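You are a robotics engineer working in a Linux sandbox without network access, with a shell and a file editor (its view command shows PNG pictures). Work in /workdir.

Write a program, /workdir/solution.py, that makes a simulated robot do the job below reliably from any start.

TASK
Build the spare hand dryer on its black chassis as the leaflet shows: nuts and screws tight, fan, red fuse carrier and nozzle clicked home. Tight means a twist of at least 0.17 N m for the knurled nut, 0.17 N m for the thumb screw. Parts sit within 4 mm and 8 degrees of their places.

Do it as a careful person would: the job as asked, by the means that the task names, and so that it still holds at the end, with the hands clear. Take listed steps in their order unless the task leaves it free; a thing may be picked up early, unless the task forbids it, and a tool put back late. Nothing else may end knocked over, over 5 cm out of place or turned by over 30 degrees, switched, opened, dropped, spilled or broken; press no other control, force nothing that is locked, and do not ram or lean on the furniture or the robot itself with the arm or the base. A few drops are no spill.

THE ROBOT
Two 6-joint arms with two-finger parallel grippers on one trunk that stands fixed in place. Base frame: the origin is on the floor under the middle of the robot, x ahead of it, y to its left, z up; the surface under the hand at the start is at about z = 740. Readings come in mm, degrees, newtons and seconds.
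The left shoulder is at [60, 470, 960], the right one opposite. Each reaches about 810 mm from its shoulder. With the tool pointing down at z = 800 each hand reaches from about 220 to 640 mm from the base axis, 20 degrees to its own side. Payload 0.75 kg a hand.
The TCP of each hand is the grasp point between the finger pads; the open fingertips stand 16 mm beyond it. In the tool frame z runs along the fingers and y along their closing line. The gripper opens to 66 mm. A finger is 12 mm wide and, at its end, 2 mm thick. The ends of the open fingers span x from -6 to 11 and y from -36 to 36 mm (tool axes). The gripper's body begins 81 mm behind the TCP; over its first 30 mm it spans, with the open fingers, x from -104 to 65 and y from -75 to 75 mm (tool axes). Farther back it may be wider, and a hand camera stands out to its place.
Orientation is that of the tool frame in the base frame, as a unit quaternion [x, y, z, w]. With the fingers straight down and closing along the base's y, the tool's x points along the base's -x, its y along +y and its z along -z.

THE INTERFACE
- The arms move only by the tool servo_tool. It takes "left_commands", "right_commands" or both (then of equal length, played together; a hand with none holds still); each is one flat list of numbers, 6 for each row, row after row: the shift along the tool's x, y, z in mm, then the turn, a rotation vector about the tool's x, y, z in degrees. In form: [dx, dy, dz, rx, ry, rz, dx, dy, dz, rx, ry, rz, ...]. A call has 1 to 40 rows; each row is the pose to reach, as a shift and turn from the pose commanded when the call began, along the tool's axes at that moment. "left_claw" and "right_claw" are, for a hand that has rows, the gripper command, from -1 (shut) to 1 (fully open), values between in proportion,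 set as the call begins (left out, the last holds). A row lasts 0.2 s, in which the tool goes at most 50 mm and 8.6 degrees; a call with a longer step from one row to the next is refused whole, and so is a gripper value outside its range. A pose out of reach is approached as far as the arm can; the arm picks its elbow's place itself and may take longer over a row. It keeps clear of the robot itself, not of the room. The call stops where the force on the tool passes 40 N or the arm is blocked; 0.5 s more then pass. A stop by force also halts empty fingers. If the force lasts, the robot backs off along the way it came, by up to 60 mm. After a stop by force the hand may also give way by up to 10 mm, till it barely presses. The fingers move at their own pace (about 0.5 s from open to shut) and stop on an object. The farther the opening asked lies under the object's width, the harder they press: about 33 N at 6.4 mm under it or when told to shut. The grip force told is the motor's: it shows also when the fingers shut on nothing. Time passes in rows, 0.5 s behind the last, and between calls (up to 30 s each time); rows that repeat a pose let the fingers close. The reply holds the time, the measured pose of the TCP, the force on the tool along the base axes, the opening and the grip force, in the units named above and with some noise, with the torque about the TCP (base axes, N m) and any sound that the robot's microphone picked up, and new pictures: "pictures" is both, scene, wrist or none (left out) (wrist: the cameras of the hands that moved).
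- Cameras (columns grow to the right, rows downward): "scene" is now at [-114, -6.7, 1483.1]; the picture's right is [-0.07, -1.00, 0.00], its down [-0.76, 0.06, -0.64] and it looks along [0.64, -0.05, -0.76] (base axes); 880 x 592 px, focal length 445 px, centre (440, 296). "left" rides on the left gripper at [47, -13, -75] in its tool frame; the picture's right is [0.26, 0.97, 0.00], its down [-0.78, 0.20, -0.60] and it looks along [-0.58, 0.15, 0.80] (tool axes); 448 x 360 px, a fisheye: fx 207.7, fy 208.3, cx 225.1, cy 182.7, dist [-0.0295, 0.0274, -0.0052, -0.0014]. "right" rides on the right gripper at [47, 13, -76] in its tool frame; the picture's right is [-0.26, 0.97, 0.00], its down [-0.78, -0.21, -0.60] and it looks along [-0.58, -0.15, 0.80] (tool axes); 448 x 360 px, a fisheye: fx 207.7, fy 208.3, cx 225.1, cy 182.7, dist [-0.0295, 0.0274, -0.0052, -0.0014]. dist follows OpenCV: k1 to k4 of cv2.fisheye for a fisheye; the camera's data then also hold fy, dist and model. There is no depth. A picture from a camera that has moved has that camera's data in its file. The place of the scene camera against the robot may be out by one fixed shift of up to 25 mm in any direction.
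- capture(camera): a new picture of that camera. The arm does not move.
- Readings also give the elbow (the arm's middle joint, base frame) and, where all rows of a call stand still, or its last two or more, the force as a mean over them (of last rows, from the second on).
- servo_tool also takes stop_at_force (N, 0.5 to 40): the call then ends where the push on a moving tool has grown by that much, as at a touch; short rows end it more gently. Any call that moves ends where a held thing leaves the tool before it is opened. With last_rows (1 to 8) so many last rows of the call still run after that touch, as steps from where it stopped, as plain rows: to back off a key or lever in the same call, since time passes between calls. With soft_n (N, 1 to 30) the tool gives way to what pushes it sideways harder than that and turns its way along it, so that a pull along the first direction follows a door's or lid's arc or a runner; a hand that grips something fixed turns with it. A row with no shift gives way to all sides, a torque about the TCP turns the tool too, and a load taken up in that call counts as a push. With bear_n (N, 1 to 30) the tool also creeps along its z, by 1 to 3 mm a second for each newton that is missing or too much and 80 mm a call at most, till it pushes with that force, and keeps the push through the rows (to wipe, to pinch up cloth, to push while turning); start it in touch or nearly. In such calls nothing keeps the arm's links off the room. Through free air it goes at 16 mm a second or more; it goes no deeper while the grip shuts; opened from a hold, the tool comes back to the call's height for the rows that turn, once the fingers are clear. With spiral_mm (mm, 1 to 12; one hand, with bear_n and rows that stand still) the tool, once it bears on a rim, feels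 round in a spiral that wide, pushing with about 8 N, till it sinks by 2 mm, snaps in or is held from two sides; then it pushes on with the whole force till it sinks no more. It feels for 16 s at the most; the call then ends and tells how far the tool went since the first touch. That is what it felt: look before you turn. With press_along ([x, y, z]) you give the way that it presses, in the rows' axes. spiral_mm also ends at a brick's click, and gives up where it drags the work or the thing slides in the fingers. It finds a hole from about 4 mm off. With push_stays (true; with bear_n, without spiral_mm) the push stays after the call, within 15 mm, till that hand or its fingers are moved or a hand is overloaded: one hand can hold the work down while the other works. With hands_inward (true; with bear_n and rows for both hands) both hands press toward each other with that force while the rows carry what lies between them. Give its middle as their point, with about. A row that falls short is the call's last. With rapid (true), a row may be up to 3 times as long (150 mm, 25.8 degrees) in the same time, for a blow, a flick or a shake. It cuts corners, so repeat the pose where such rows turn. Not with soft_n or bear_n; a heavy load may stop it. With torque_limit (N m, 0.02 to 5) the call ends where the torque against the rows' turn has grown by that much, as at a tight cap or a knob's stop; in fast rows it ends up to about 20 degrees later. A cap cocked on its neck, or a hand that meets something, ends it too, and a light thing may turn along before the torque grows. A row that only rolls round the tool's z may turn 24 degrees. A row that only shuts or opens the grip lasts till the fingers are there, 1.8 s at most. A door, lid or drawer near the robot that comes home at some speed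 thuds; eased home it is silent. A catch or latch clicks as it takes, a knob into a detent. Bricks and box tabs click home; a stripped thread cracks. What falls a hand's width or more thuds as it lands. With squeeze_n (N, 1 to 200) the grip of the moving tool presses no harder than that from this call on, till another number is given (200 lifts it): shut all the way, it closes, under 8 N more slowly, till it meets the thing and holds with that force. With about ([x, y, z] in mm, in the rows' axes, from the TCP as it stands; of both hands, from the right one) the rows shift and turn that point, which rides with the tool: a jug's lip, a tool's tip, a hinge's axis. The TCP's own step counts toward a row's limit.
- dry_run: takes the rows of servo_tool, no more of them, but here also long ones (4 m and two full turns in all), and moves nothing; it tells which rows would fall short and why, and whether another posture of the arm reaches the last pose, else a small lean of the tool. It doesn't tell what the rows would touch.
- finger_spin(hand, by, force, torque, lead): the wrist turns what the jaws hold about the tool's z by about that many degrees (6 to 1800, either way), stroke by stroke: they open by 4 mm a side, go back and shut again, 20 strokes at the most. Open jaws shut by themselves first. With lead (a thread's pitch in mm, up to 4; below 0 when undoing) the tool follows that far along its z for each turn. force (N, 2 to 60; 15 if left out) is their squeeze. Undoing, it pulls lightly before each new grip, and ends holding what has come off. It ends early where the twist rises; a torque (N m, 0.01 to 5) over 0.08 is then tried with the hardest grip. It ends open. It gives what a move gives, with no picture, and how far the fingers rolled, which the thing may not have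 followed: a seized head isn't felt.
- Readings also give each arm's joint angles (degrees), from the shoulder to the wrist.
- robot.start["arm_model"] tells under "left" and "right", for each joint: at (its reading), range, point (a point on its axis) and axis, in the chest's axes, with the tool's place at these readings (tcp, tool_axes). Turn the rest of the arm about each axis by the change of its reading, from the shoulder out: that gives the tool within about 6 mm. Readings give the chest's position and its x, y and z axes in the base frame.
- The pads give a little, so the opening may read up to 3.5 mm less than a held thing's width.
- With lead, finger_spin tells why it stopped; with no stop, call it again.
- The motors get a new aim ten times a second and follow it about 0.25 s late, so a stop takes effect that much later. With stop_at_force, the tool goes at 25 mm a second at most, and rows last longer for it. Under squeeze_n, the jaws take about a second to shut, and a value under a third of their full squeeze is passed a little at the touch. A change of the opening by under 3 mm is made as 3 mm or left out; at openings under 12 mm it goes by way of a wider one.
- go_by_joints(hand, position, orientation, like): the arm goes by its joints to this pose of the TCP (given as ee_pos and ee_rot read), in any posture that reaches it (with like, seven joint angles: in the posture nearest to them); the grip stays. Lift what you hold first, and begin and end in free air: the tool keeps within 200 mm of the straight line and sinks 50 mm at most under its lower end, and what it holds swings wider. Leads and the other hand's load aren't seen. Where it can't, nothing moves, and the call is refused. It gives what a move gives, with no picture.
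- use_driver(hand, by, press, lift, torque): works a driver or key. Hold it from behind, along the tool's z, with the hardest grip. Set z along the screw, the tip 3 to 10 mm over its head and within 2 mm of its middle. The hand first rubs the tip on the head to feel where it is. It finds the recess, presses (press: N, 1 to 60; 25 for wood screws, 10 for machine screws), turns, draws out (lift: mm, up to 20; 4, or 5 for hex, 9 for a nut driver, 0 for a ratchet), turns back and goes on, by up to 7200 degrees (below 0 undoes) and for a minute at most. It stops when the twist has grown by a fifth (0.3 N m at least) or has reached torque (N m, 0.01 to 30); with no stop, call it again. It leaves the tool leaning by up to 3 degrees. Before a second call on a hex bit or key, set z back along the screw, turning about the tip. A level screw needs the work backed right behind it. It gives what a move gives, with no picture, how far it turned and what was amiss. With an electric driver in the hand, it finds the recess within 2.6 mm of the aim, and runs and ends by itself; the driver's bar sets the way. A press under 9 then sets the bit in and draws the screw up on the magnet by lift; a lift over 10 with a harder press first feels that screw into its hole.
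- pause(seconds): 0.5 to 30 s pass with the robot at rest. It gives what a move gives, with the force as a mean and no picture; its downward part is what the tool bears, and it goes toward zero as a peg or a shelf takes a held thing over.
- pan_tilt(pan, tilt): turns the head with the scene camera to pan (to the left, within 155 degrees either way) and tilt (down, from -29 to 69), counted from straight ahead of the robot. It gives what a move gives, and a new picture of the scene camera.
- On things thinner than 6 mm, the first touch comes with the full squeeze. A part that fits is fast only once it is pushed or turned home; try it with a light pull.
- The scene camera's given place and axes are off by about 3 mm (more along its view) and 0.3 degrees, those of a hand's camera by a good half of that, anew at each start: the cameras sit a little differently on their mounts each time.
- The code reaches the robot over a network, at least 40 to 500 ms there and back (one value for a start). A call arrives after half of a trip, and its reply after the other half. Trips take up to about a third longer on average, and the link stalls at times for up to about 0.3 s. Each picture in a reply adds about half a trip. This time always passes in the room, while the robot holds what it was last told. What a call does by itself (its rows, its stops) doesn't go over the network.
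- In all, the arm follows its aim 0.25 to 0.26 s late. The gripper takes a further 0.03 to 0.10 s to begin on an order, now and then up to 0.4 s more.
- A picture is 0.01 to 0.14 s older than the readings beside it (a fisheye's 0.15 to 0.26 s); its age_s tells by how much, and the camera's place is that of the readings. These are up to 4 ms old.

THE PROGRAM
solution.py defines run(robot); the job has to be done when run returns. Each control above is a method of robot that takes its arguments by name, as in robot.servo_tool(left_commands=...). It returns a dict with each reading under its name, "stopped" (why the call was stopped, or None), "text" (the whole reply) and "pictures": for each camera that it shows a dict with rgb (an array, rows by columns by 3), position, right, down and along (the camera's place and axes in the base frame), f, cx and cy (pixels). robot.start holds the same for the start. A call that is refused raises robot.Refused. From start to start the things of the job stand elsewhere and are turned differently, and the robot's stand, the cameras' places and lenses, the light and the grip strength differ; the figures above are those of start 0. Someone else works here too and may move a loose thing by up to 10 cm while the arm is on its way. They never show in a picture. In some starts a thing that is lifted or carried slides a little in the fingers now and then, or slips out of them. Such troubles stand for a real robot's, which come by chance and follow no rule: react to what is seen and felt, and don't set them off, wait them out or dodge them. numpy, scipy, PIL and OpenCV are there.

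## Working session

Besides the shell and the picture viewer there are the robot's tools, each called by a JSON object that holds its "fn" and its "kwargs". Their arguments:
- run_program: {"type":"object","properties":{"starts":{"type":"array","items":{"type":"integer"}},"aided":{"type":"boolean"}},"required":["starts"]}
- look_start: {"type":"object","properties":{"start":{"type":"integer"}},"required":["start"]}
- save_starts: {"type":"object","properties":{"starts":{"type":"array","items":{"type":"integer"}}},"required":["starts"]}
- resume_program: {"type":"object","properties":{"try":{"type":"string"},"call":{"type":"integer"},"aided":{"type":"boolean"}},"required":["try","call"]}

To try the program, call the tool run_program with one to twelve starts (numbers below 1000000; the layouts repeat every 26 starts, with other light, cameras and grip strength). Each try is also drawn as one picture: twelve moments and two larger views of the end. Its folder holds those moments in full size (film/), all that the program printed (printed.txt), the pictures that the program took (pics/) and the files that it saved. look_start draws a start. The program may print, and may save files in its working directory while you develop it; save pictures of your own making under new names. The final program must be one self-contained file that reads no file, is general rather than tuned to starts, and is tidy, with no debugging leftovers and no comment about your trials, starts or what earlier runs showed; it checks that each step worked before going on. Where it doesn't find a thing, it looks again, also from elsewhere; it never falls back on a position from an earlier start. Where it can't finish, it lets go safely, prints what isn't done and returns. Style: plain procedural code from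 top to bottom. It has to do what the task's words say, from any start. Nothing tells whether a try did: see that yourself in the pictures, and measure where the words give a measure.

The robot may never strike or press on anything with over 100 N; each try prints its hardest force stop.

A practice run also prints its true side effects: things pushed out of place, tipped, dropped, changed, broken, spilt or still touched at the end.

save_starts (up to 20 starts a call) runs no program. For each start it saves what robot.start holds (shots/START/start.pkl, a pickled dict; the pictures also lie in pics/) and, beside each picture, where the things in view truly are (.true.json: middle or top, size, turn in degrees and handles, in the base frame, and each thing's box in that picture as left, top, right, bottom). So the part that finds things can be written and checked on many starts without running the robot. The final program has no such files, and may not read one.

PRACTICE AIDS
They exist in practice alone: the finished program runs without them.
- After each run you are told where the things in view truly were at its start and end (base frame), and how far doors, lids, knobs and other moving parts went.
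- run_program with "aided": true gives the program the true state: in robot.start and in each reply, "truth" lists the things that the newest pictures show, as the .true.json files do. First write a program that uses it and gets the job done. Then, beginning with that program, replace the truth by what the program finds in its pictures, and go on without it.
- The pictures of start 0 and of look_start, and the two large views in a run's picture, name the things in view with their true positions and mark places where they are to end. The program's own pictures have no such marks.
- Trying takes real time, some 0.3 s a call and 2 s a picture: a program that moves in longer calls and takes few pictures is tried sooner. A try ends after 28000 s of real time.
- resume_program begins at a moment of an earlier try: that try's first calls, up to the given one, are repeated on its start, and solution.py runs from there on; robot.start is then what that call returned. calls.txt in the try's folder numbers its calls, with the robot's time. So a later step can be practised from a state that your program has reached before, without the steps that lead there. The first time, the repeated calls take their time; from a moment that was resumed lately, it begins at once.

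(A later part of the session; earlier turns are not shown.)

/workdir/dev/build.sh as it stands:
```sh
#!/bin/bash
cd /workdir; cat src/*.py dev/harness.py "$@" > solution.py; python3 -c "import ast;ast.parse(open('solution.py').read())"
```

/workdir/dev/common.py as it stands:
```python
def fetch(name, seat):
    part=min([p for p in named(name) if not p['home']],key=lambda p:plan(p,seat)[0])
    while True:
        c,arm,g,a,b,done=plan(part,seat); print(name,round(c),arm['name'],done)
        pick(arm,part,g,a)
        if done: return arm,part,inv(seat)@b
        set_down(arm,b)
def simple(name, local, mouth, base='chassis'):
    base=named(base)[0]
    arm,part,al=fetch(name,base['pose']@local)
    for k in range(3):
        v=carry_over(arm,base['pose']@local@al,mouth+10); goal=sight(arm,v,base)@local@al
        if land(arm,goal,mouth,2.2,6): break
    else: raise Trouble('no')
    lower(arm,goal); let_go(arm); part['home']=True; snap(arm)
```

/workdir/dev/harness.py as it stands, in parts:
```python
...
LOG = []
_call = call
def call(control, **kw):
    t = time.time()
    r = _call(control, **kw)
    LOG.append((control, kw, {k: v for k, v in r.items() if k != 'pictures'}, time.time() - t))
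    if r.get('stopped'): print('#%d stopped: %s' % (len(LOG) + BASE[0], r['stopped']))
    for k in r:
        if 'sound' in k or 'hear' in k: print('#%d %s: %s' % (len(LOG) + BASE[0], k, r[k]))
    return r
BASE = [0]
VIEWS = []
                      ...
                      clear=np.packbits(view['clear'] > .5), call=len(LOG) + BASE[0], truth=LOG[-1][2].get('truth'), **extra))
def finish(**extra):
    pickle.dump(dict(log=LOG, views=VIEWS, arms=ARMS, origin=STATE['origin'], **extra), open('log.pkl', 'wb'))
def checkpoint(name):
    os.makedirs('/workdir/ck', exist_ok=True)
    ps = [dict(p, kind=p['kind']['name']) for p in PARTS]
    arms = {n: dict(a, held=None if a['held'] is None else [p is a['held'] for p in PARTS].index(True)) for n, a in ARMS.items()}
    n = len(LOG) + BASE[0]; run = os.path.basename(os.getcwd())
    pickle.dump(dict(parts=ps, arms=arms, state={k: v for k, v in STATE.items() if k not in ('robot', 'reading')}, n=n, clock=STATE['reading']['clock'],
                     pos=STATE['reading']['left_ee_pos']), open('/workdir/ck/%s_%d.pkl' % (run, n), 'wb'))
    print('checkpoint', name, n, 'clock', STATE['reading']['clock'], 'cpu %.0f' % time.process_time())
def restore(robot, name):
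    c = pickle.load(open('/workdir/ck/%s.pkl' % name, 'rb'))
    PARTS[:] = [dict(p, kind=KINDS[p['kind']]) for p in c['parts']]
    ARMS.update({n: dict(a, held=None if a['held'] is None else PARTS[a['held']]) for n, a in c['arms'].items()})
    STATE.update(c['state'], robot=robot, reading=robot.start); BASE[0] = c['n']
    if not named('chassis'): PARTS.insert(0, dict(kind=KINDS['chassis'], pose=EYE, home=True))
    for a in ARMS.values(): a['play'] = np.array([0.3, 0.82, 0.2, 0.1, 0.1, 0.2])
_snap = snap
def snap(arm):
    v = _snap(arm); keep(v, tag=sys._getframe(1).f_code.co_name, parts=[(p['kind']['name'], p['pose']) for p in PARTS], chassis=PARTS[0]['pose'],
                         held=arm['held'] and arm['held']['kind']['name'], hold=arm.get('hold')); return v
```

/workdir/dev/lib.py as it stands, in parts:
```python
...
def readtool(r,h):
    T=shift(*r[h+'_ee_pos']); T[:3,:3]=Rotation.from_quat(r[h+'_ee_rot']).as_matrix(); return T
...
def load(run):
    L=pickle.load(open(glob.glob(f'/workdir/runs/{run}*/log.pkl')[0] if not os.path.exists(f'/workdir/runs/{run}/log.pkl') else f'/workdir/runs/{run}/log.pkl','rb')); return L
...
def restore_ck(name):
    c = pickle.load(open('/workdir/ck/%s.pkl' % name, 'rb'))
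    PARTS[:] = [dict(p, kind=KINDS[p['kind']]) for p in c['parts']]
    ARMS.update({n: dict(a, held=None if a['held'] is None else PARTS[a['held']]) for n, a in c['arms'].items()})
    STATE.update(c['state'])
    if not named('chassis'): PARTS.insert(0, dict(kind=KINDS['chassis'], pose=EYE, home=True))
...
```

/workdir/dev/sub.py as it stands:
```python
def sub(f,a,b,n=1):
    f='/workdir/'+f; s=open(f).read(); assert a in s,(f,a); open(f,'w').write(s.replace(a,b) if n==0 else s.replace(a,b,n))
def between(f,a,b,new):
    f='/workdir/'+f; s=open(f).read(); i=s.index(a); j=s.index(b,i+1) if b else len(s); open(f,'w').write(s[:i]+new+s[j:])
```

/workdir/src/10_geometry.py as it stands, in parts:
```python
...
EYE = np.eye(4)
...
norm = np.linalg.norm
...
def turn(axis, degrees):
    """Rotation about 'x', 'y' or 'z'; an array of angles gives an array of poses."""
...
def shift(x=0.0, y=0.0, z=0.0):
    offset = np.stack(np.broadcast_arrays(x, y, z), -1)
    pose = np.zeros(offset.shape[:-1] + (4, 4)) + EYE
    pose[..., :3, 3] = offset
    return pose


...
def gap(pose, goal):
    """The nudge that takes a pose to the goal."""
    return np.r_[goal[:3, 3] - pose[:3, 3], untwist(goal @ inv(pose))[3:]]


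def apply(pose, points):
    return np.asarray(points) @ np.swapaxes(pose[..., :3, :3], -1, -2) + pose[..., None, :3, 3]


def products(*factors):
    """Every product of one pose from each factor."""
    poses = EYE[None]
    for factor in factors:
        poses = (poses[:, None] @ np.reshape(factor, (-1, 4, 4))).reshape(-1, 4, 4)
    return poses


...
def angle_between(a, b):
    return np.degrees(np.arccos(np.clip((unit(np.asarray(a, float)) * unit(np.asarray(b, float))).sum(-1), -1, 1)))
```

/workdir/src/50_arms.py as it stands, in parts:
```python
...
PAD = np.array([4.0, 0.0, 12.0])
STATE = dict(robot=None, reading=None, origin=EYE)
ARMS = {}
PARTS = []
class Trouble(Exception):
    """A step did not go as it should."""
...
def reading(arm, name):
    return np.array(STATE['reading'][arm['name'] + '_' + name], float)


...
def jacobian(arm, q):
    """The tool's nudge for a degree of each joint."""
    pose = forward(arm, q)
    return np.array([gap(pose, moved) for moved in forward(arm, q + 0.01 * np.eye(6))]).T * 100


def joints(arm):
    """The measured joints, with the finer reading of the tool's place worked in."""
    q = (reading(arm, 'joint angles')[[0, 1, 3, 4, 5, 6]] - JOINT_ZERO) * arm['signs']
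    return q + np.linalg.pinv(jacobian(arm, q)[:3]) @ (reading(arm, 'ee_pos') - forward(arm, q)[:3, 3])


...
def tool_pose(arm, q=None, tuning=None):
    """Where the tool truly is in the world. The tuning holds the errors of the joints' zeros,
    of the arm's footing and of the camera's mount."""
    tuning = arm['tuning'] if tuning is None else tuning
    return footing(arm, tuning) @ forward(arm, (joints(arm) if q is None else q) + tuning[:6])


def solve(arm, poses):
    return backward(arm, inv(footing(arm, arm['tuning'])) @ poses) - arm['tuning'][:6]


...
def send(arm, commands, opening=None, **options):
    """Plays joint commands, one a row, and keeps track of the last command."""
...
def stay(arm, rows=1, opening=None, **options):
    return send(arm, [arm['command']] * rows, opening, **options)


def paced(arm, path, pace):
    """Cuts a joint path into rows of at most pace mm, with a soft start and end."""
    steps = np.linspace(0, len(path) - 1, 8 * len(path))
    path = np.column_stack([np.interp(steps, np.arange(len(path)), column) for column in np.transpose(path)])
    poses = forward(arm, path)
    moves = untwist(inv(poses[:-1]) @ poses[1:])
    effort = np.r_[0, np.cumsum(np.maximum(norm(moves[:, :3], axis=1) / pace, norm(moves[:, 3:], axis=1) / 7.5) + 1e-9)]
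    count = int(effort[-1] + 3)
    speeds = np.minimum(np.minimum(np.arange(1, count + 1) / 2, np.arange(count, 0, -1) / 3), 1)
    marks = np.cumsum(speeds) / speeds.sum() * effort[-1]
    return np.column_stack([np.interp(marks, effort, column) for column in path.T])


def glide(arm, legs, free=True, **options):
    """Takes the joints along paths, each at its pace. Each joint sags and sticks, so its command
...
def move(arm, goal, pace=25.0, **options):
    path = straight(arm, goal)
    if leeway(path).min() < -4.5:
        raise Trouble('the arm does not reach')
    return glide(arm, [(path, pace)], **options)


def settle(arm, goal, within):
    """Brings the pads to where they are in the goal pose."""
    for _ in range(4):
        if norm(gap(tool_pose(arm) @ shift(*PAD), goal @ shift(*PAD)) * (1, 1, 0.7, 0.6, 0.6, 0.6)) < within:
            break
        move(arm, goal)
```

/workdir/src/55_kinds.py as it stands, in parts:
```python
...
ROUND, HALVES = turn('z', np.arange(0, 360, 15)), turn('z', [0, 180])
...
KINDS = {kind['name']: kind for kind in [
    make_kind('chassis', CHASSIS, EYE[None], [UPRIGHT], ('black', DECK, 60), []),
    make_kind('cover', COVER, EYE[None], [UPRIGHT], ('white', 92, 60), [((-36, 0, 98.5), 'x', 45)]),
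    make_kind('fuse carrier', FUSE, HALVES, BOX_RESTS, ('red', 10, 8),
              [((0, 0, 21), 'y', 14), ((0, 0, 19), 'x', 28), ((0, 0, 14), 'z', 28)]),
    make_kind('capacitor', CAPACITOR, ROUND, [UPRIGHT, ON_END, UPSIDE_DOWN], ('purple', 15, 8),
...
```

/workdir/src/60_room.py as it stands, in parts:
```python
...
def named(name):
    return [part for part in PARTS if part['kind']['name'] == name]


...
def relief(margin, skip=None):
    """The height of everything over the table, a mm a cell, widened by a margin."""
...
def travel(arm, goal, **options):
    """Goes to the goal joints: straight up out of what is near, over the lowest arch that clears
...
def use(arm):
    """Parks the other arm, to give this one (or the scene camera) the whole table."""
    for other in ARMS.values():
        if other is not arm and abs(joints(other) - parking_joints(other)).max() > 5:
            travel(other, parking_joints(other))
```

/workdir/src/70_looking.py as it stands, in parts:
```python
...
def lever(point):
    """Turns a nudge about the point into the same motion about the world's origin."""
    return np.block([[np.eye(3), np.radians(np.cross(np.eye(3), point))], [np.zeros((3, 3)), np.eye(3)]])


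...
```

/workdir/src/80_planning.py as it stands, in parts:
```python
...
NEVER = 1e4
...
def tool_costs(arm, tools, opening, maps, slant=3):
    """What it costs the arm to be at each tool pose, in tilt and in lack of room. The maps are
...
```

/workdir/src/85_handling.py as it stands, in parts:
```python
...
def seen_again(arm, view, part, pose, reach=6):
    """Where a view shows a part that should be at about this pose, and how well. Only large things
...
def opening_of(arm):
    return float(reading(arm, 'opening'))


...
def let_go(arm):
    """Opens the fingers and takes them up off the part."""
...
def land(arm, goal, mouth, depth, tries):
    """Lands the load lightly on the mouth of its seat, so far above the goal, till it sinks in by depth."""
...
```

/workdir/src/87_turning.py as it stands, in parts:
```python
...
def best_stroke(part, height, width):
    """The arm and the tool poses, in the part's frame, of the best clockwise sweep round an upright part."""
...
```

{"fn": "resume_program", "kwargs": {"try": "027_start0", "call": 220, "aided": true}}

```text
start 0: the program ran to its end; ended at 912 s after 110 calls; force stops 0; side effects: dryer nut is still touched; picture: runs/029_start0/film.png
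truly, at the start (base frame, mm): motor middle [508.0, 186.0, 774.0], turned -6.0 degrees; dryer cover middle [547.0, -397.0, 802.0], turned -13.0 degrees; heater cassette middle [395.0, 118.0, 777.0], turned -90.0 degrees; sensor board middle [463.0, 356.0, 746.0], turned 15.0 degrees; air filter middle [317.0, 250.0, 777.0], turned -29.0 degrees; capacitor middle [500.0, 246.0, 775.0], turned -152.0 degrees; motor mount middle [328.0, -167.0, 755.0], turned -133.0 degrees; motor mount middle [337.0, 8.0, 755.0], turned 116.0 degrees; fan wheel middle [575.0, 94.0, 758.0], turned 167.0 degrees; fuse carrier middle [646.0, 109.0, 756.0], turned 141.0 degrees; nozzle middle [360.0, -375.0, 762.0], turned -90.0 degrees; knurled nut middle [627.0, 201.0, 756.0], turned -52.0 degrees; thumb screw middle [348.0, -59.0, 760.0], turned -27.0 degrees; knurled nut middle [497.0, 47.0, 756.0], turned -100.0 degrees; thumb screw middle [360.0, -283.0, 764.0], turned 90.0 degrees; grey work board middle [485.0, -70.0, 751.0], turned -90.0 degrees
truly, at the end (base frame, mm): motor middle [568.0, -69.0, 802.0], turned -90.0 degrees; dryer cover middle [547.0, -397.0, 802.0], turned -13.0 degrees; heater cassette middle [395.0, 118.0, 777.0], turned -90.0 degrees; sensor board middle [463.0, 356.0, 746.0], turned 15.0 degrees; air filter middle [317.0, 250.0, 777.0], turned -28.0 degrees; capacitor middle [500.0, 246.0, 775.0], turned -152.0 degrees; motor mount middle [567.0, -128.0, 771.0], turned -90.0 degrees; motor mount middle [567.0, -11.0, 771.0], turned 8.0 degrees; fan wheel middle [575.0, 94.0, 758.0], turned 167.0 degrees; fuse carrier middle [646.0, 109.0, 756.0], turned 141.0 degrees; nozzle middle [360.0, -375.0, 762.0], turned -90.0 degrees; knurled nut middle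 [627.0, 201.0, 756.0], turned -52.0 degrees; thumb screw middle [348.0, -59.0, 760.0], turned -27.0 degrees; knurled nut middle [567.0, -128.0, 788.0], turned -125.0 degrees; thumb screw middle [360.0, -283.0, 764.0], turned 90.0 degrees; dryer chassis middle [521.0, -70.0, 795.0], turned -90.0 degrees
nut [ 47.  -58.1  36.7] [785.0, 799.0] 61.0 -90.0
5 [0.6 0.4 7.8] -110.0 0.13 2.6 21.8 nut [ 47.2 -58.4  36.1] [785.0, 799.0] -49.0 -90.0
6 [ 0.8 -1.1  7.8] -110.0 0.12 3.1 21.8 nut [ 47.3 -58.2  36. ] [785.0, 799.0] -159.0 -90.0
7 [0.8 0.6 8.1] -110.0 0.14 3.7 21.4 nut [ 47.6 -58.2  35.6] [784.0, 798.0] 91.0 -90.0
8 [ 0.3 -0.3  8.1] -110.0 0.13 4.6 21.8 nut [ 47.4 -58.2  35.4] [784.0, 798.0] -20.0 -90.0
9 [0.5 0.6 7.8] -110.0 0.19 4.0 21.8 nut [ 47.2 -58.   35. ] [784.0, 798.0] -129.0 -90.0
10 [0.7 0.2 7.8] -110.0 0.12 2.7 21.4 nut [ 47.4 -58.2  34.5] [784.0, 798.0] 121.0 -90.0
11 [0.9 0.1 8.1] -110.0 0.17 3.6 21.8 nut [ 47.2 -58.2  34.2] [783.0, 797.0] 10.0 -90.0
12 [ 0.5 -0.4  8. ] -110.0 0.14 2.8 21.8 nut [ 47.5 -58.1  34.2] [783.0, 797.0] -99.0 -90.0
13 [0.4 0.  8. ] -109.0 0.17 3.3 21.4 nut [ 47.2 -57.9  33.1] [783.0, 797.0] 152.0 -90.0
14 [0.7 0.6 7.7] -110.0 0.14 1.8 21.8 nut [ 47.3 -58.1  33. ] [782.0, 796.0] 41.0 -90.0
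15 [ 0.1 -1.1  8.3] -110.0 0.12 5.0 21.8 nut [ 47.1 -58.1  32.4] [782.0, 796.0] -67.0 -90.0
16 [0.7 0.8 7.6] -110.0 0.0 2.0 21.4 nut [ 47.1 -57.9  32.4] [782.0, 796.0] -178.0 -90.0
17 [0.7 0.  8.3] -109.0 0.1 4.3 21.8 nut [ 47.3 -57.9  31.9] [781.0, 795.0] 71.0 -90.0
18 [-0.3 -0.2  7.5] -110.0 0.13 2.9 21.4 nut [ 46.6 -57.9  31.5] [781.0, 795.0] -36.0 -90.0
19 [0.5 0.5 8.3] -110.0 0.27 3.2 21.4 nut [ 46.9 -57.8  31.4] [781.0, 795.0] -125.0 -90.0
#330 stopped: stopped in row 3 (right hand): the torque grew by the amount asked; the commanded pose is now the measured one
20 [ 0.5 -0.2  7.6] -1.0 -0.16 -0.2 21.8 clock: 912.1
left_ee_pos: [315.9, 507.8, 1057.3]
left_ee_rot: [-0.074, 0.997, 0.0, 0.014]
left_wrist_force: [0.2, -0.1, -0.9]
left_ft_torque: [-0.04, 0.0, -0.01]
left_opening: 58.2
left_grip_force: 0.0
left_joint angles: [-8.5, -20.0, 0.0, 111.1, 0.1, 87.4, -0.1]
left_elbow: [14.1, 462.9, 1261.9]
right_ee_pos: [566.9, -125.3, 804.5]
right_ee_rot: [0.713, -0.675, -0.124, -0.143]
right_wrist_force: [-15.6, -7.6, -0.2]
right_ft_torque: [0.04, -0.12, -0.16]
right_opening: 21.8
right_grip_force: 33.0
right_joint angles: [28.2, 56.9, 0.0, 49.3, 20.8, 63.8, -72.6]
right_elbow: [310.0, -335.8, 1074.0]
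right joints allow a turn about the tool's z of: [240.0, -100.0]
chest position: [0.0, 0.0, 959.9]
chest axes: [[1.0, 0.0, -0.0001], [0.0, 1.0, 0.0], [0.0001, 0.0, 1.0]]
head pan, tilt: [-4.0, 48.0]
stopped in row 3 (right hand): the torque grew by the amount asked; the commanded pose is now the me
checkpoint seated 330 clock 912.1 cpu 5
```

```bash
cd /workdir; python3 - <<'EOF'
exec(open('/workdir/dev/sub.py').read())
sub('dev/harness.py',"""def call(control, **kw):
    t = time.time()
""","""SNAPS = {}
def snapshot():
    ps = [dict(p, kind=p['kind']['name']) for p in PARTS]
    arms = {n: dict(a, held=None if a['held'] is None else [p is a['held'] for p in PARTS].index(True), sightings=list(a['sightings'])) for n, a in ARMS.items()}
    return dict(parts=ps, arms=arms, state={k: v for k, v in STATE.items() if k not in ('robot', 'reading')}, n=len(LOG) + BASE[0])
def call(control, **kw):
    t = time.time()
    SNAPS[len(LOG) + BASE[0]] = snapshot()
""")
between('dev/harness.py',"def finish(","_snap = snap","""def finish(**extra):
    SNAPS[len(LOG) + BASE[0]] = snapshot()
    pickle.dump(SNAPS, open('snaps.pkl', 'wb'))
    pickle.dump(dict(log=LOG, views=VIEWS, arms=ARMS, origin=STATE['origin'], base=BASE[0], **extra), open('log.pkl', 'wb'))
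def checkpoint(name):
    print('@', name, len(LOG) + BASE[0], 'clock', STATE['reading']['clock'], 'cpu %.0f' % time.process_time())
def restore(robot, name, n=None):
    c = pickle.load(open('/workdir/ck/%s.pkl' % name, 'rb')) if n is None else pickle.load(open('/workdir/runs/%s/snaps.pkl' % name, 'rb'))[n]
    PARTS[:] = [dict(p, kind=KINDS[p['kind']]) for p in c['parts']]
    ARMS.update({n: dict(a, held=None if a['held'] is None else PARTS[a['held']]) for n, a in c['arms'].items()})
    STATE.update(c['state'], robot=robot, reading=robot.start); BASE[0] = c['n']
    if not named('chassis'): PARTS.insert(0, dict(kind=KINDS['chassis'], pose=EYE, home=True))
    for a in ARMS.values(): a['play'] = np.array([0.3, 0.82, 0.2, 0.1, 0.1, 0.2])
def truth_of(name, near=None):
    ts=[t for t in (LOG[-1][2].get('truth') or []) if t['name']==name]
    if near is not None: ts.sort(key=lambda t: norm(np.array(t['centre'])-STATE['origin'][:3,3]-near))
    return ts[0] if ts else {}
""")
EOF
cat > dev/x9.py <<'EOF'
def run(robot):
    try:
        restore(robot,'027_start0_220'); arm=ARMS['right']; goal=STATE['goal']; part=arm['held']
        while not land(arm,goal,10,1.5,1): pass
        let_go(arm); v=snap(arm)
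        w,arm,grips=best_stroke(part,7.5,23)
        c=np.r_[goal[:2,3],part['pose'][2,3]]
        travel(arm,solve(arm,shift(*c)@shift(z=20)@grips[0]),opening=33); move(arm,shift(*c)@grips[0],8)
        for k in range(19):
            stay(arm,opening=0)
            r=glide(arm,[(solve(arm,shift(*c)@shift(z=-1)@grips),20)],free=False)
            stay(arm,opening=33); c[2]-=110/360
            glide(arm,[(solve(arm,shift(*c)@grips[::-1]),20)])
        STATE['c']=c; STATE['grips']=grips; checkpoint('near')
        for k in range(2):
            stay(arm,opening=0); t0=tool_pose(arm)
            for j,g in enumerate(grips):
                if k==0 and j<12 and j%3: continue
                r=glide(arm,[(solve(arm,shift(*c)@shift(z=-1)@g)[None],20)],free=False)
                snap(arm); t=truth_of('knurled nut',c)
                print(k,j*5,gap(t0@shift(*PAD),tool_pose(arm)@shift(*PAD)).round(1),'T',reading(arm,'ft_torque'),reading(arm,'wrist_force').round(),opening_of(arm),t.get('yaw'),truth_of('dryer chassis').get('yaw'),[l for l in r['text'].split('\n') if 'left_' not in l and 'right_' not in l and 'chest' not in l and 'head' not in l and 'clock' not in l and 'allow' not in l])
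            stay(arm,opening=33)
            glide(arm,[(solve(arm,shift(*c)@grips[::-1]),20)])
    except Exception: traceback.print_exc(file=sys.stdout)
    finish()
EOF
dev/build.sh dev/common.py dev/x9.py
```

```text
(no output)
```

{"fn": "resume_program", "kwargs": {"try": "027_start0", "call": 220, "aided": true}}

```text
start 0: the program ran to its end; ended at 981 s after 166 calls; force stops 0; side effects: dryer motor is still touched; dryer nut is still touched; picture: runs/030_start0/film.png
truly, at the start (base frame, mm): motor middle [508.0, 186.0, 774.0], turned -6.0 degrees; dryer cover middle [547.0, -397.0, 802.0], turned -13.0 degrees; heater cassette middle [395.0, 118.0, 777.0], turned -90.0 degrees; sensor board middle [463.0, 356.0, 746.0], turned 15.0 degrees; air filter middle [317.0, 250.0, 777.0], turned -29.0 degrees; capacitor middle [500.0, 246.0, 775.0], turned -152.0 degrees; motor mount middle [328.0, -167.0, 755.0], turned -133.0 degrees; motor mount middle [337.0, 8.0, 755.0], turned 116.0 degrees; fan wheel middle [575.0, 94.0, 758.0], turned 167.0 degrees; fuse carrier middle [646.0, 109.0, 756.0], turned 141.0 degrees; nozzle middle [360.0, -375.0, 762.0], turned -90.0 degrees; knurled nut middle [627.0, 201.0, 756.0], turned -52.0 degrees; thumb screw middle [348.0, -59.0, 760.0], turned -27.0 degrees; knurled nut middle [497.0, 47.0, 756.0], turned -100.0 degrees; thumb screw middle [360.0, -283.0, 764.0], turned 90.0 degrees; grey work board middle [485.0, -70.0, 751.0], turned -90.0 degrees
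truly, at the end (base frame, mm): motor middle [558.0, -81.0, 802.0], turned -95.0 degrees; dryer cover middle [547.0, -397.0, 802.0], turned -13.0 degrees; heater cassette middle [395.0, 118.0, 777.0], turned -90.0 degrees; sensor board middle [463.0, 356.0, 746.0], turned 15.0 degrees; air filter middle [317.0, 250.0, 777.0], turned -29.0 degrees; capacitor middle [500.0, 246.0, 775.0], turned -152.0 degrees; motor mount middle [552.0, -139.0, 771.0], turned -95.0 degrees; motor mount middle [562.0, -23.0, 771.0], turned 3.0 degrees; fan wheel middle [575.0, 94.0, 758.0], turned 166.0 degrees; fuse carrier middle [646.0, 109.0, 756.0], turned 141.0 degrees; nozzle middle [360.0, -375.0, 762.0], turned -90.0 degrees; knurled nut middle [627.0, 201.0, 756.0], turned -53.0 degrees; thumb screw middle [348.0, -59.0, 760.0], turned -27.0 degrees; knurled nut middle [552.0, -139.0, 788.0], turned -130.0 degrees; thumb screw middle [360.0, -283.0, 764.0], turned 90.0 degrees; dryer chassis middle [511.0, -77.0, 795.0], turned -95.0 degrees
0.0 []
1 0 [ 0.4  0.1 -0.2  0.1 -0.1  0.1] T [-0.05  0.44  0.22] [9. 2. 6.] 21.4 -125.0 -90.0 []
1 5 [ 0.3  0.7  0.  -0.1 -0.4 -3.9] T [-0.06  0.3   0.45] [15.  7. -3.] 21.8 -125.0 -90.0 []
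1 10 [ 0.7  1.9 -0.1 -0.1 -0.6 -9.6] T [0.02 0.31 0.35] [17.  9. -4.] 21.8 -125.0 -90.0 []
1 15 [  0.9   2.4  -0.1   0.2  -0.7 -14.8] T [-0.01  0.31  0.26] [16.  8. -4.] 21.8 -125.0 -90.0 []
1 20 [  1.1   2.7  -0.2   0.2  -0.4 -19.6] T [0.   0.2  0.24] [14.  8. -5.] 21.4 -125.0 -90.0 []
1 25 [  1.5   3.2  -0.3   0.4  -0.5 -24.6] T [-0.04  0.22  0.23] [16.  8. -5.] 21.1 -125.0 -90.0 []
1 30 [  2.2   3.9   0.1   0.7  -1.2 -29.3] T [0.01 0.16 0.38] [18. 10. -7.] 21.4 -125.0 -90.0 []
1 35 [  2.7   4.4  -0.    0.4  -1.1 -34.3] T [0.08 0.2  0.43] [19. 11. -7.] 21.4 -125.0 -90.0 []
1 40 [  3.3   4.5   0.1   0.6  -1.2 -39.6] T [0.07 0.18 0.25] [21. 13. -7.] 21.4 -125.0 -90.0 []
1 45 [  3.9   4.3   0.1   0.8  -1.1 -44.6] T [ 0.04 -0.02  0.13] [19. 12. -8.] 21.1 -126.0 -91.0 []
1 50 [  4.4   3.9   0.1   0.9  -0.9 -49.5] T [0.05 0.   0.2 ] [19. 11. -7.] 20.8 -126.0 -91.0 []
1 55 [  4.3   3.    0.1   0.8  -0.8 -54.7] T [ 0.06 -0.03  0.27] [19. 11. -8.] 20.8 -126.0 -91.0 []
1 60 [  4.8   2.1   0.2   1.   -0.7 -60. ] T [0.04 0.04 0.08] [19. 11. -8.] 20.2 -127.0 -91.0 []
1 65 [  4.4   0.    0.3   0.8  -0.4 -65.2] T [ 0.14 -0.26 -0.03] [ 9.  4. -8.] 19.5 -127.0 -92.0 []
1 70 [  4.8  -0.8   0.2   0.9  -0.4 -70.2] T [ 0.16 -0.18  0.14] [ 0. -2.  1.] 18.6 -127.0 -92.0 []
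1 75 [  6.   -1.4   0.3   0.8  -0.5 -75.3] T [ 0.24 -0.19  0.11] [-4. -6.  1.] 17.9 -127.0 -92.0 []
#371 stopped: stopped in row 4 (right hand): the held thing left the tool; the commanded pose is now the measured one
1 80 [  8.9  -3.    2.6   1.   -1.  -80.2] T [0.01 0.08 0.01] [ 0. -2.  1.] 0.0 -129.0 -93.0 ['stopped in row 4 (right hand): the held thing left the tool; the commanded pose is now the measured one']
1 85 [  8.6  -3.4   2.7   1.5  -0.5 -85.5] T [ 0.17 -0.17  0.12] [-4. -6.  3.] 0.0 -129.0 -93.0 []
1 90 [  8.7  -4.4   2.3   1.1  -0.7 -90.5] T [ 0.09 -0.22  0.12] [-6. -7.  4.] 0.0 -129.0 -93.0 []
1 95 [  9.1  -5.    2.3   1.4  -0.5 -95.6] T [ 0.09 -0.12  0.15] [-0. -4.  4.] 0.0 -129.0 -93.0 []
1 100 [   9.3   -5.7    2.3    1.    -0.5 -100.6] T [-0.09  0.06  0.08] [ 2. -1.  4.] 0.0 -129.0 -93.0 []
1 105 [   9.5   -6.4    2.3    1.1   -0.5 -105.4] T [ 0.07 -0.05  0.15] [-4. -6.  5.] 0.0 -129.0 -93.0 []
1 110 [   9.6   -7.     2.2    0.9   -0.4 -110.7] T [ 0.07 -0.18  0.21] [ -6. -10.   4.] 0.0 -129.0 -93.0 []
```

```bash
cd /workdir; head -22 runs/030_start0/printed.txt | cut -c1-220
```

```text
   land [-1.42 -0.29 -2.66  0.08  0.09  0.09] 7.8
@ near 304 clock 843.8 cpu 3
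0 0 [ 0.1  0.2  0.2 -0.1 -0.1 -0. ] T [0.04 0.34 0.16] [18.  8. -4.] 21.4 -41.0 -90.0 []
0 15 [  0.    0.1   0.1  -0.3  -0.1 -15. ] T [0.01 0.36 0.16] [17.  8. -5.] 21.4 -56.0 -90.0 []
0 30 [ -0.2   0.1   0.1  -0.2  -0.2 -29.9] T [-0.05  0.43  0.17] [15.  7. -5.] 21.4 -70.0 -90.0 []
0 45 [  0.1   0.   -0.2  -0.3  -0.2 -45.3] T [0.06 0.36 0.09] [14.  7. -6.] 21.4 -85.0 -90.0 []
0 60 [  0.3  -0.1   0.1  -0.1  -0.1 -60.2] T [0.06 0.19 0.12] [10.  5. -6.] 21.4 -100.0 -90.0 []
0 65 [  0.2  -0.3   0.1  -0.1  -0.1 -64.8] T [ 0.21 -0.07  0.12] [ 6.  2. -7.] 21.4 -105.0 -90.0 []
0 70 [ -0.1  -0.5  -0.2  -0.5  -0.  -70. ] T [ 0.27 -0.04  0.16] [-11. -10.   3.] 21.4 -110.0 -90.0 []
0 75 [  0.   -0.4  -0.2  -0.4  -0.2 -75. ] T [-0.04  0.33  0.19] [-1. -2.  4.] 21.4 -114.0 -90.0 []
0 80 [ -0.1  -0.4  -0.2  -0.6  -0.2 -79.4] T [ 0.18 -0.1   0.36] [-11. -10.   1.] 21.4 -119.0 -90.0 []
0 85 [ -0.3  -0.5  -0.2  -0.6  -0.3 -84.8] T [ 0.25 -0.08  0.41] [-10. -10.   1.] 21.4 -122.0 -90.0 []
0 90 [ -0.2  -0.5  -0.2  -0.6  -0.4 -89.4] T [ 0.01 -0.07  0.42] [-11. -10.   2.] 21.4 -125.0 -90.0 []
0 95 [  0.1  -0.4  -0.1  -0.4  -0.3 -94.7] T [ 0.06 -0.08  0.37] [-11. -12.   3.] 21.8 -125.0 -90.0 []
0 100 [   0.    -0.4   -0.    -0.5   -0.2 -100. ] T [ 0.16 -0.05  0.3 ] [-13. -12.   3.] 21.8 -125.0 -90.0 []
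0 105 [  -0.4   -0.4   -0.2   -0.3   -0.3 -105.2] T [ 0.23 -0.03  0.2 ] [-13. -11.   3.] 21.8 -125.0 -90.0 []
0 110 [  -0.5   -0.3   -0.2   -0.6   -0.  -110.3] T [0.13 0.   0.12] [-13. -13.   3.] 21.4 -125.0 -90.0 []
1 0 [ 0.4  0.1 -0.2  0.1 -0.1  0.1] T [-0.05  0.44  0.22] [9. 2. 6.] 21.4 -125.0 -90.0 []
1 5 [ 0.3  0.7  0.  -0.1 -0.4 -3.9] T [-0.06  0.3   0.45] [15.  7. -3.] 21.8 -125.0 -90.0 []
1 10 [ 0.7  1.9 -0.1 -0.1 -0.6 -9.6] T [0.02 0.31 0.35] [17.  9. -4.] 21.8 -125.0 -90.0 []
1 15 [  0.9   2.4  -0.1   0.2  -0.7 -14.8] T [-0.01  0.31  0.26] [16.  8. -4.] 21.8 -125.0 -90.0 []
1 20 [  1.1   2.7  -0.2   0.2  -0.4 -19.6] T [0.   0.2  0.24] [14.  8. -5.] 21.4 -125.0 -90.0 []
```

```bash
cd /workdir; cat > dev/t5.py <<'EOF'
exec(open('/workdir/dev/lib.py').read())
L=load(sys.argv[1]); h=sys.argv[2]; o=[]
for k,(c,kw,r,t) in enumerate(L['log']):
    if 'left_ee_pos' not in r or r[h+'_opening']>26 or 'pictures' in kw: continue
    T=readtool(r,h); o.append('%d:%.2f'%(k+1+L.get('base',220),np.array(r[h+'_ft_torque'])@T[:3,2]))
print(' '.join(o))
EOF
python3 dev/t5.py 029 right; python3 dev/t5.py 030 right
```

```text
221:0.13 222:0.04 229:0.07 230:-0.04 234:0.15 235:-0.01 239:0.11 240:-0.12 244:0.13 245:-0.09 249:0.14 250:-0.07 254:0.14 255:-0.09 259:0.11 260:-0.02 264:0.01 265:-0.02 269:0.11 270:-0.07 274:0.13 275:-0.14 279:0.03 280:-0.00 284:0.13 285:-0.11 289:-0.00 290:-0.08 294:0.08 295:-0.16 299:0.10 300:-0.02 304:0.13 305:-0.06 309:0.10 310:-0.01 314:0.17 315:-0.04 319:0.10 320:-0.07 324:0.16 325:-0.21 329:0.09 330:0.10
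221:0.13 222:0.03 229:-0.05 230:-0.10 233:0.04 234:-0.13 237:0.16 238:-0.08 241:0.12 242:-0.08 245:0.10 246:-0.06 249:0.14 250:-0.08 253:0.04 254:-0.08 257:0.09 258:-0.11 261:0.11 262:-0.12 265:-0.01 266:-0.04 269:-0.03 270:0.02 273:-0.06 274:-0.06 277:0.14 278:-0.06 281:-0.01 282:-0.03 285:-0.03 286:-0.06 289:0.14 290:-0.02 293:0.13 294:-0.17 297:-0.00 298:-0.04 301:-0.02 302:-0.07 305:0.01 306:-0.04 308:-0.05 310:-0.03 312:0.01 314:-0.06 316:-0.09 318:-0.15 320:-0.14 322:-0.32 324:-0.38 326:-0.49 328:-0.35 330:-0.30 332:-0.19 334:-0.10 338:0.03 339:0.01 341:-0.34 343:-0.25 345:-0.20 347:-0.18 349:-0.14 351:-0.35 353:-0.37 355:-0.19 357:-0.20 359:-0.23 361:-0.28 363:-0.11 365:-0.01 367:-0.14 369:-0.06 371:-0.02 373:-0.03 375:-0.08 377:-0.06 379:-0.07 381:-0.06 383:-0.18
```

```bash
cd /workdir; python3 - <<'EOF'
exec(open('/workdir/dev/sub.py').read())
sub('src/50_arms.py',"norm(moves[:, 3:], axis=1) / 7.5)","norm(moves[:, 3:], axis=1) / min(pace, 7.5))")
sub('src/50_arms.py',"rows of at most pace mm, with","rows of at most pace mm or degrees, with")
EOF
cat > dev/x9.py <<'EOF'
def run(robot):
    try:
        restore(robot,'030_start0',304); arm=ARMS['right']; c=STATE['c']; grips=STATE['grips']
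        def tq(): return round(float(reading(arm,'ft_torque')@tool_pose(arm)[:3,2]),2)
        def yaw(): snap(arm); return truth_of('knurled nut',c).get('yaw')
        P=lambda g,z=0: solve(arm,shift(*c)@shift(z=z)@g)
        for lim,pace in [(0.12,7.5),(0.15,7.5),(0.1,4),(0.15,4),(0.2,4),(0.08,7.5)]:
            t=time.time()
            stay(arm,opening=0); t0=tool_pose(arm)
            r=glide(arm,[(P(grips,-1),pace)],free=False,torque_limit=lim)
            print(lim,pace,'turned',gap(t0,tool_pose(arm))[5].round(),tq(),'yaw',yaw(),end=' | ')
            stay(arm,opening=33); move(arm,shift(*c)@grips[16],8)
            stay(arm,opening=0); glide(arm,[(P(grips[16:19],-1),4)],free=False); print('probe',tq(),yaw(),end=' | ')
            stay(arm,opening=33); move(arm,shift(*c)@grips[18],8)
            stay(arm,opening=0); glide(arm,[(P(grips[18:3:-1],0),7)],free=False); print('undone',tq(),yaw(),truth_of('dryer chassis').get('yaw'),truth_of('dryer chassis').get('centre'),round(time.time()-t),STATE['reading']['clock'])
            stay(arm,opening=33); glide(arm,[(P(grips[3::-1]),20)])
    except Exception: traceback.print_exc(file=sys.stdout)
    finish()
EOF
dev/build.sh dev/common.py dev/x9.py
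```

```text
(no output)
```

{"fn": "resume_program", "kwargs": {"try": "030_start0", "call": 304, "aided": true}}

```text
start 0: the program ran to its end; ended at 1028 s after 90 calls; force stops 0; side effects: none; picture: runs/031_start0/film.png
truly, at the start (base frame, mm): motor middle [508.0, 186.0, 774.0], turned -6.0 degrees; dryer cover middle [547.0, -397.0, 802.0], turned -13.0 degrees; heater cassette middle [395.0, 118.0, 777.0], turned -90.0 degrees; sensor board middle [463.0, 356.0, 746.0], turned 15.0 degrees; air filter middle [317.0, 250.0, 777.0], turned -29.0 degrees; capacitor middle [500.0, 246.0, 775.0], turned -152.0 degrees; motor mount middle [328.0, -167.0, 755.0], turned -133.0 degrees; motor mount middle [337.0, 8.0, 755.0], turned 116.0 degrees; fan wheel middle [575.0, 94.0, 758.0], turned 167.0 degrees; fuse carrier middle [646.0, 109.0, 756.0], turned 141.0 degrees; nozzle middle [360.0, -375.0, 762.0], turned -90.0 degrees; knurled nut middle [627.0, 201.0, 756.0], turned -52.0 degrees; thumb screw middle [348.0, -59.0, 760.0], turned -27.0 degrees; knurled nut middle [497.0, 47.0, 756.0], turned -100.0 degrees; thumb screw middle [360.0, -283.0, 764.0], turned 90.0 degrees; grey work board middle [485.0, -70.0, 751.0], turned -90.0 degrees
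truly, at the end (base frame, mm): motor middle [567.0, -70.0, 802.0], turned -91.0 degrees; dryer cover middle [547.0, -397.0, 802.0], turned -13.0 degrees; heater cassette middle [395.0, 118.0, 777.0], turned -90.0 degrees; sensor board middle [463.0, 356.0, 746.0], turned 15.0 degrees; air filter middle [317.0, 250.0, 777.0], turned -28.0 degrees; capacitor middle [500.0, 246.0, 775.0], turned -152.0 degrees; motor mount middle [566.0, -129.0, 771.0], turned -91.0 degrees; motor mount middle [567.0, -12.0, 771.0], turned 8.0 degrees; fan wheel middle [575.0, 94.0, 758.0], turned 167.0 degrees; fuse carrier middle [646.0, 109.0, 756.0], turned 141.0 degrees; nozzle middle [360.0, -375.0, 762.0], turned -90.0 degrees; knurled nut middle [627.0, 201.0, 756.0], turned -52.0 degrees; thumb screw middle [348.0, -59.0, 760.0], turned -27.0 degrees; knurled nut middle [566.0, -128.0, 788.0], turned -59.0 degrees; thumb screw middle [360.0, -283.0, 764.0], turned 90.0 degrees; dryer chassis middle [520.0, -70.0, 795.0], turned -91.0 degrees
#306 stopped: stopped in row 13 (right hand): the torque grew by the amount asked; the commanded pose is now the measured one
0.12 7.5 turned -84.0 0.28 yaw -122.0 | probe -0.38 -124.0 | undone 0.08 -61.0 -90.0 [521.0, -70.0, 795.0] 129 869.7
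0.15 7.5 turned -110.0 -0.16 yaw -126.0 | probe -0.42 -125.0 | undone 0.07 -63.0 -90.0 [520.0, -69.0, 795.0] 98 898.8
0.1 4 turned -109.0 -0.17 yaw -125.0 | probe -0.38 -125.0 | undone 0.07 -62.0 -90.0 [520.0, -70.0, 795.0] 117 929.7
0.15 4 turned -110.0 -0.2 yaw -126.0 | probe -0.36 -126.0 | undone 0.07 -63.0 -90.0 [521.0, -70.0, 795.0] 111 964.9
0.2 4 turned -110.0 -0.16 yaw -126.0 | probe -0.38 -126.0 | undone 0.05 -62.0 -90.0 [521.0, -69.0, 795.0] 99 996.5
#381 stopped: stopped in row 8 (right hand): the torque grew by the amount asked; the commanded pose is now the measured one
0.08 7.5 turned -41.0 0.07 yaw -107.0 | probe -0.12 -117.0 | undone 0.06 -59.0 -91.0 [520.0, -70.0, 795.0] 115 1024.5
```

```bash
cd /workdir; cat > dev/t6.py <<'EOF'
import pickle,sys,glob,numpy as np
for run in sys.argv[1:]:
    L=pickle.load(open(glob.glob(f'/workdir/runs/{run}*/log.pkl')[0],'rb'))['log']
    rows=[];last=None
    for c,kw,r,t in L:
        ck=r.get('clock')
        if ck is not None and last is not None: rows.append((1,ck-last,'pictures' in kw or c in('capture','pan_tilt'),t))
        if ck is not None: last=ck
    rows=np.array(rows,float); print(run,len(rows),'sim',rows[:,1].sum().round(),'real',rows[:,3].sum().round(),'pics',rows[:,2].sum(),'per call, sim s, pic:',np.linalg.lstsq(rows[:,:3],rows[:,3],rcond=None)[0].round(2))
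EOF
python3 dev/t6.py 017 019 020 026 027 028 029 030 031 016_start3 016_start8; uptime; ps aux --sort=-%cpu | head -5
```

```text
017 111 sim 298.0 real 192.0 pics 50.0 per call, sim s, pic: [0.14 0.53 0.34]
019 90 sim 246.0 real 152.0 pics 44.0 per call, sim s, pic: [0.36 0.46 0.16]
020 28 sim 52.0 real 59.0 pics 6.0 per call, sim s, pic: [0.42 0.91 0.11]
026 80 sim 180.0 real 259.0 pics 15.0 per call, sim s, pic: [ 1.99  0.65 -1.22]
027 58 sim 142.0 real 238.0 pics 10.0 per call, sim s, pic: [ 2.92  0.64 -2.25]
028 66 sim 172.0 real 448.0 pics 11.0 per call, sim s, pic: [-5.25  4.58  0.58]
029 109 sim 302.0 real 896.0 pics 21.0 per call, sim s, pic: [-4.11  4.48 -0.4 ]
030 165 sim 371.0 real 1171.0 pics 39.0 per call, sim s, pic: [1.2  2.54 0.84]
031 89 sim 183.0 real 714.0 pics 18.0 per call, sim s, pic: [-2.02  4.65  2.36]
016_start3 127 sim 309.0 real 214.0 pics 60.0 per call, sim s, pic: [0.26 0.55 0.19]
016_start8 150 sim 388.0 real 255.0 pics 72.0 per call, sim s, pic: [-0.05  0.6   0.45]
 22:44:49 up  5:09,  0 users,  load average: 0.00, 0.00, 0.00
USER       PID %CPU %MEM    VSZ   RSS TTY      STAT START   TIME COMMAND
root         1  0.2  0.3  65372 13248 ?        S<Ll 17:35   0:44 /process_api --firecracker-init --addr 0.0.0.0:2024 --max-ws-buffer-size 32768 --block-local-connections --log-vsock-port 5002 --control-vsock-port 5001 --listen-vsock-port 2024 --tcp-readiness-only --auth-required
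root      4051  0.0  0.0      0     0 ?        I    20:21   0:00 [kworker/0:1-events_power_efficient]
root        43  0.0  0.0      0     0 ?        SN   17:35   0:01 [khugepaged]
```

```bash
cd /workdir; python3 - <<'EOF'
import pickle,numpy as np
for run,a,b in [('029_start0',0,32),('027_start0',0,60)]:
    L=pickle.load(open(f'runs/{run}/log.pkl','rb'))['log']; last=None; o=[]
    for k,(c,kw,r,t) in enumerate(L[a:b]):
        if last: o.append('%d:%.1f/%.1f(%d)'%(k,r['clock']-last,t,r['right_opening']))
        last=r['clock']
    print(' '.join(o))
EOF
for d in runs/016_start*; do stat -c '%n %w %y' $d/log.pkl $(ls $d/pics/* | head -1); done
```

```text
1:1.7/9.3(21) 2:1.2/4.1(37) 3:2.3/1.5(37) 4:1.3/1.2(37) 5:3.6/2.5(33) 6:1.7/1.1(33) 7:2.2/1.4(33) 8:1.2/3.8(21) 9:4.6/24.6(21) 10:1.2/4.0(32) 11:4.5/3.0(32) 12:1.3/1.2(32) 13:1.5/4.1(21) 14:6.1/32.8(21) 15:1.3/3.4(33) 16:4.5/2.9(33) 17:1.2/1.2(33) 18:1.5/3.3(21) 19:4.5/23.0(21) 20:1.3/3.6(32) 21:4.4/2.8(32) 22:1.3/1.2(32) 23:1.5/3.6(21) 24:5.7/29.2(21) 25:1.0/3.0(32) 26:4.5/2.8(32) 27:1.3/1.2(32) 28:1.5/3.9(21) 29:8.5/46.4(21) 30:1.2/3.8(33) 31:4.5/3.2(33)
1:4.2/2.6(34) 2:1.3/1.4(34) 3:2.0/1.3(34) 4:2.3/1.5(34) 5:1.7/1.1(34) 6:1.8/4.6(34) 7:2.1/4.3(34) 8:1.2/1.7(34) 9:5.7/6.0(34) 10:1.6/1.7(34) 11:1.4/1.8(34) 12:2.3/2.4(34) 13:1.7/1.8(34) 14:2.0/3.3(34) 15:1.7/5.4(34) 16:1.7/3.9(34) 17:2.0/1.4(34) 18:6.8/4.1(34) 19:7.6/4.6(58) 20:1.3/1.2(58) 21:2.0/1.3(58) 22:1.7/1.1(58) 23:2.3/1.5(58) 24:1.6/1.0(58) 25:1.7/1.3(58) 26:1.8/4.1(42) 27:1.9/2.7(42) 28:1.3/1.6(42) 29:5.2/5.2(42) 30:1.8/1.9(42) 31:1.3/1.6(42) 32:3.7/3.6(42) 33:1.7/2.9(42) 34:1.7/6.7(42) 35:1.7/7.5(42) 36:1.3/4.4(57) 37:2.1/1.3(57) 38:1.2/1.1(57) 39:7.9/4.9(36) 40:1.3/1.2(36) 41:1.9/1.2(36) 42:1.9/1.2(36) 43:1.7/1.1(36) 44:1.6/1.0(36) 45:1.3/3.5(21) 46:1.9/5.3(21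) 47:1.3/1.7(21) 48:4.8/5.0(21) 49:1.7/1.7(21) 50:1.3/1.7(21) 51:3.3/8.3(21) 52:3.2/14.6(21) 53:3.1/16.0(21) 54:3.0/13.9(21) 55:2.9/10.6(21) 56:3.0/12.4(21) 57:2.9/11.5(21) 58:3.1/14.1(21)
runs/016_start16/log.pkl 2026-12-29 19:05:56.804770846 +0000 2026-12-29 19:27:11.680824618 +0000
runs/016_start16/pics/000_left.json 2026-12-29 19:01:06.869444123 +0000 1970-01-01 00:00:00.000000000 +0000
runs/016_start23/log.pkl 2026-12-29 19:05:50.700770588 +0000 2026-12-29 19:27:14.168824723 +0000
runs/016_start23/pics/000_left.json 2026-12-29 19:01:16.958543119 +0000 1970-01-01 00:00:00.000000000 +0000
runs/016_start3/log.pkl 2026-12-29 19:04:47.668767930 +0000 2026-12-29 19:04:47.696767931 +0000
runs/016_start3/pics/000_left.json 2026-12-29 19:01:05.770780877 +0000 1970-01-01 00:00:00.000000000 +0000
runs/016_start4/log.pkl 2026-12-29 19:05:35.032769927 +0000 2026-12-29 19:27:06.688824407 +0000
runs/016_start4/pics/000_left.json 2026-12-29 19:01:06.726322760 +0000 1970-01-01 00:00:00.000000000 +0000
runs/016_start8/log.pkl 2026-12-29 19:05:30.560769739 +0000 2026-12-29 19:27:09.132824510 +0000
runs/016_start8/pics/000_left.json 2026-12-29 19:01:06.721933567 +0000 1970-01-01 00:00:00.000000000 +0000
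```

```bash
cd /workdir; for d in runs/029_start0 runs/030_start0 runs/031_start0; do stat -c '%n %w' $d $d/log.pkl; done; cat >> src/85_handling.py <<'EOF'


# ---------------------------------------------------------------- pressing parts home

STIFFNESS = np.array([48, 275, 240, 30, 180, 15])
TIP_CORNERS = np.array([(-1.0, 0, 15), (8.9, 0, 15)])


def best_pressing(point):
    """The arm and the tool pose that set a corner of the shut fingertips on a point, and that corner."""
    maps, best = (relief(3), relief(9)), (NEVER, None, None, None)
    tools = products(ROUND, turn('y', np.arange(135, 226, 5)))
    corners = TIP_CORNERS[apply(tools, TIP_CORNERS)[..., 2].argmin(1)]
    tools = shift(*point) @ tools @ shift(*-corners.T)
    for arm in ARMS.values():
        costs = tool_costs(arm, shift(z=6) @ tools, 0, maps) + 0.5 * abs(solve(arm, tools)[:, 3])
        if costs.min() < best[0]:
            best = costs.min(), arm, tools[costs.argmin()], corners[costs.argmin()]
    if best[1] is None:
        raise Trouble('no hand can press there')
    return best[1:]


def lean_for(arm, point):
    """How far each joint's command must lead for the tool to press down with a newton at a point of its own."""
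    q = joints(arm)
    slopes = jacobian(arm, q)
    sinking = -(lever(-tool_pose(arm, q)[:3, :3] @ point) @ slopes)[2]
    return np.degrees(np.degrees(sinking) / 1000 / STIFFNESS)
EOF
cat > dev/x9.py <<'EOF'
def extra(r): return [l for l in r['text'].split('\n') if not l.startswith(('left','right','chest','head','clock'))]
def press(part, local, base):
    arm,tool,corner=best_pressing(apply(part['pose'],local)[0]); use(arm)
    print('press',arm['name'],angle_between(tool[:3,2],(0,0,-1)),solve(arm,tool))
    travel(arm,solve(arm,shift(z=22)@tool),opening=40)
    v=snap(arm); seen,q=seen_again(arm,v,part,part['pose']); print(gap(part['pose'],seen),q)
    tool=shift(*gap(part['pose'],seen)[:2])@tool
    stay(arm,opening=0); settle(arm,shift(z=6)@tool,1.5); move(arm,shift(z=-3)@tool,4,free=False)
    c0=arm['command']; lean=lean_for(arm,corner); print(lean); last=0
    for f in (0,5,10,15,20,25,30):
        r=send(arm,c0+np.linspace(last,f,5)[1:,None]*lean); last=f
        print(f,gap(tool@shift(*corner),tool_pose(arm)@shift(*corner)),reading(arm,'wrist_force'),extra(r),[k for k in r if not k.startswith(('left','right'))] if extra(r) else '')
        if r['stopped']: break
    else: send(arm,c0+np.linspace(last,0,10)[1:,None]*lean)
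    move(arm,shift(z=25)@tool,10); stay(arm,opening=40); snap(arm); print(truth_of(part['kind']['name']),truth_of('dryer chassis'))
def run(robot):
    try:
        restore(robot,'027_start0_208')
        simple('fan wheel',shift(46,0,63.5),14); print(truth_of('fan wheel')); checkpoint('fan')
        press(named('fan wheel')[0],(0,0,15.7),None); checkpoint('pressed')
    except Exception: traceback.print_exc(file=sys.stdout)
    finish()
EOF
dev/build.sh dev/common.py dev/x9.py; python3 - <<'EOF'
exec(open('/workdir/dev/lib.py').read())
restore_ck('027_start0_208'); arm=ARMS['right']
q=np.array([40,-30,60,10,60,20.]); T=tool_pose(arm,q); p=np.array([8.9,0,15])
print((lever(-T[:3,:3]@p)@jacobian(arm,q))[2],[(apply(tool_pose(arm,q+d),p)-apply(T,p))[0,2]*100 for d in .01*np.eye(6)])
EOF
```

```text
runs/029_start0 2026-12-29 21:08:31.541081056 +0000
runs/029_start0/log.pkl 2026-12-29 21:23:40.857119410 +0000
runs/030_start0 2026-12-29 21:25:30.033124014 +0000
runs/030_start0/log.pkl 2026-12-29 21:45:14.213173961 +0000
runs/031_start0 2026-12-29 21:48:57.777183391 +0000
runs/031_start0/log.pkl 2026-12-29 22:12:36.857611577 +0000
[ 0.   -9.03 -4.4   0.54  0.18  0.02] [np.float64(-0.01471132596897462), np.float64(-8.850492239614027), np.float64(-4.2302678296980645), np.float64(0.4873515725083877), np.float64(0.3355131145927004), np.float64(0.016288741291958786)]
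```

```bash
cd /workdir; python3 - <<'EOF'
exec(open('/workdir/dev/sub.py').read())
between('src/85_handling.py',"    q = joints(arm)\n    slopes = jacobian(arm, q)\n    sinking",None,"""    heights = apply(tool_pose(arm, joints(arm) + np.r_[np.zeros((1, 6)), 0.01 * np.eye(6)]), point)[:, 0, 2]
    levers = np.degrees(heights[0] - heights[1:]) / 10
    return np.degrees(levers / STIFFNESS)
""")
EOF
dev/build.sh dev/common.py dev/x9.py
```

```text
(no output)
```

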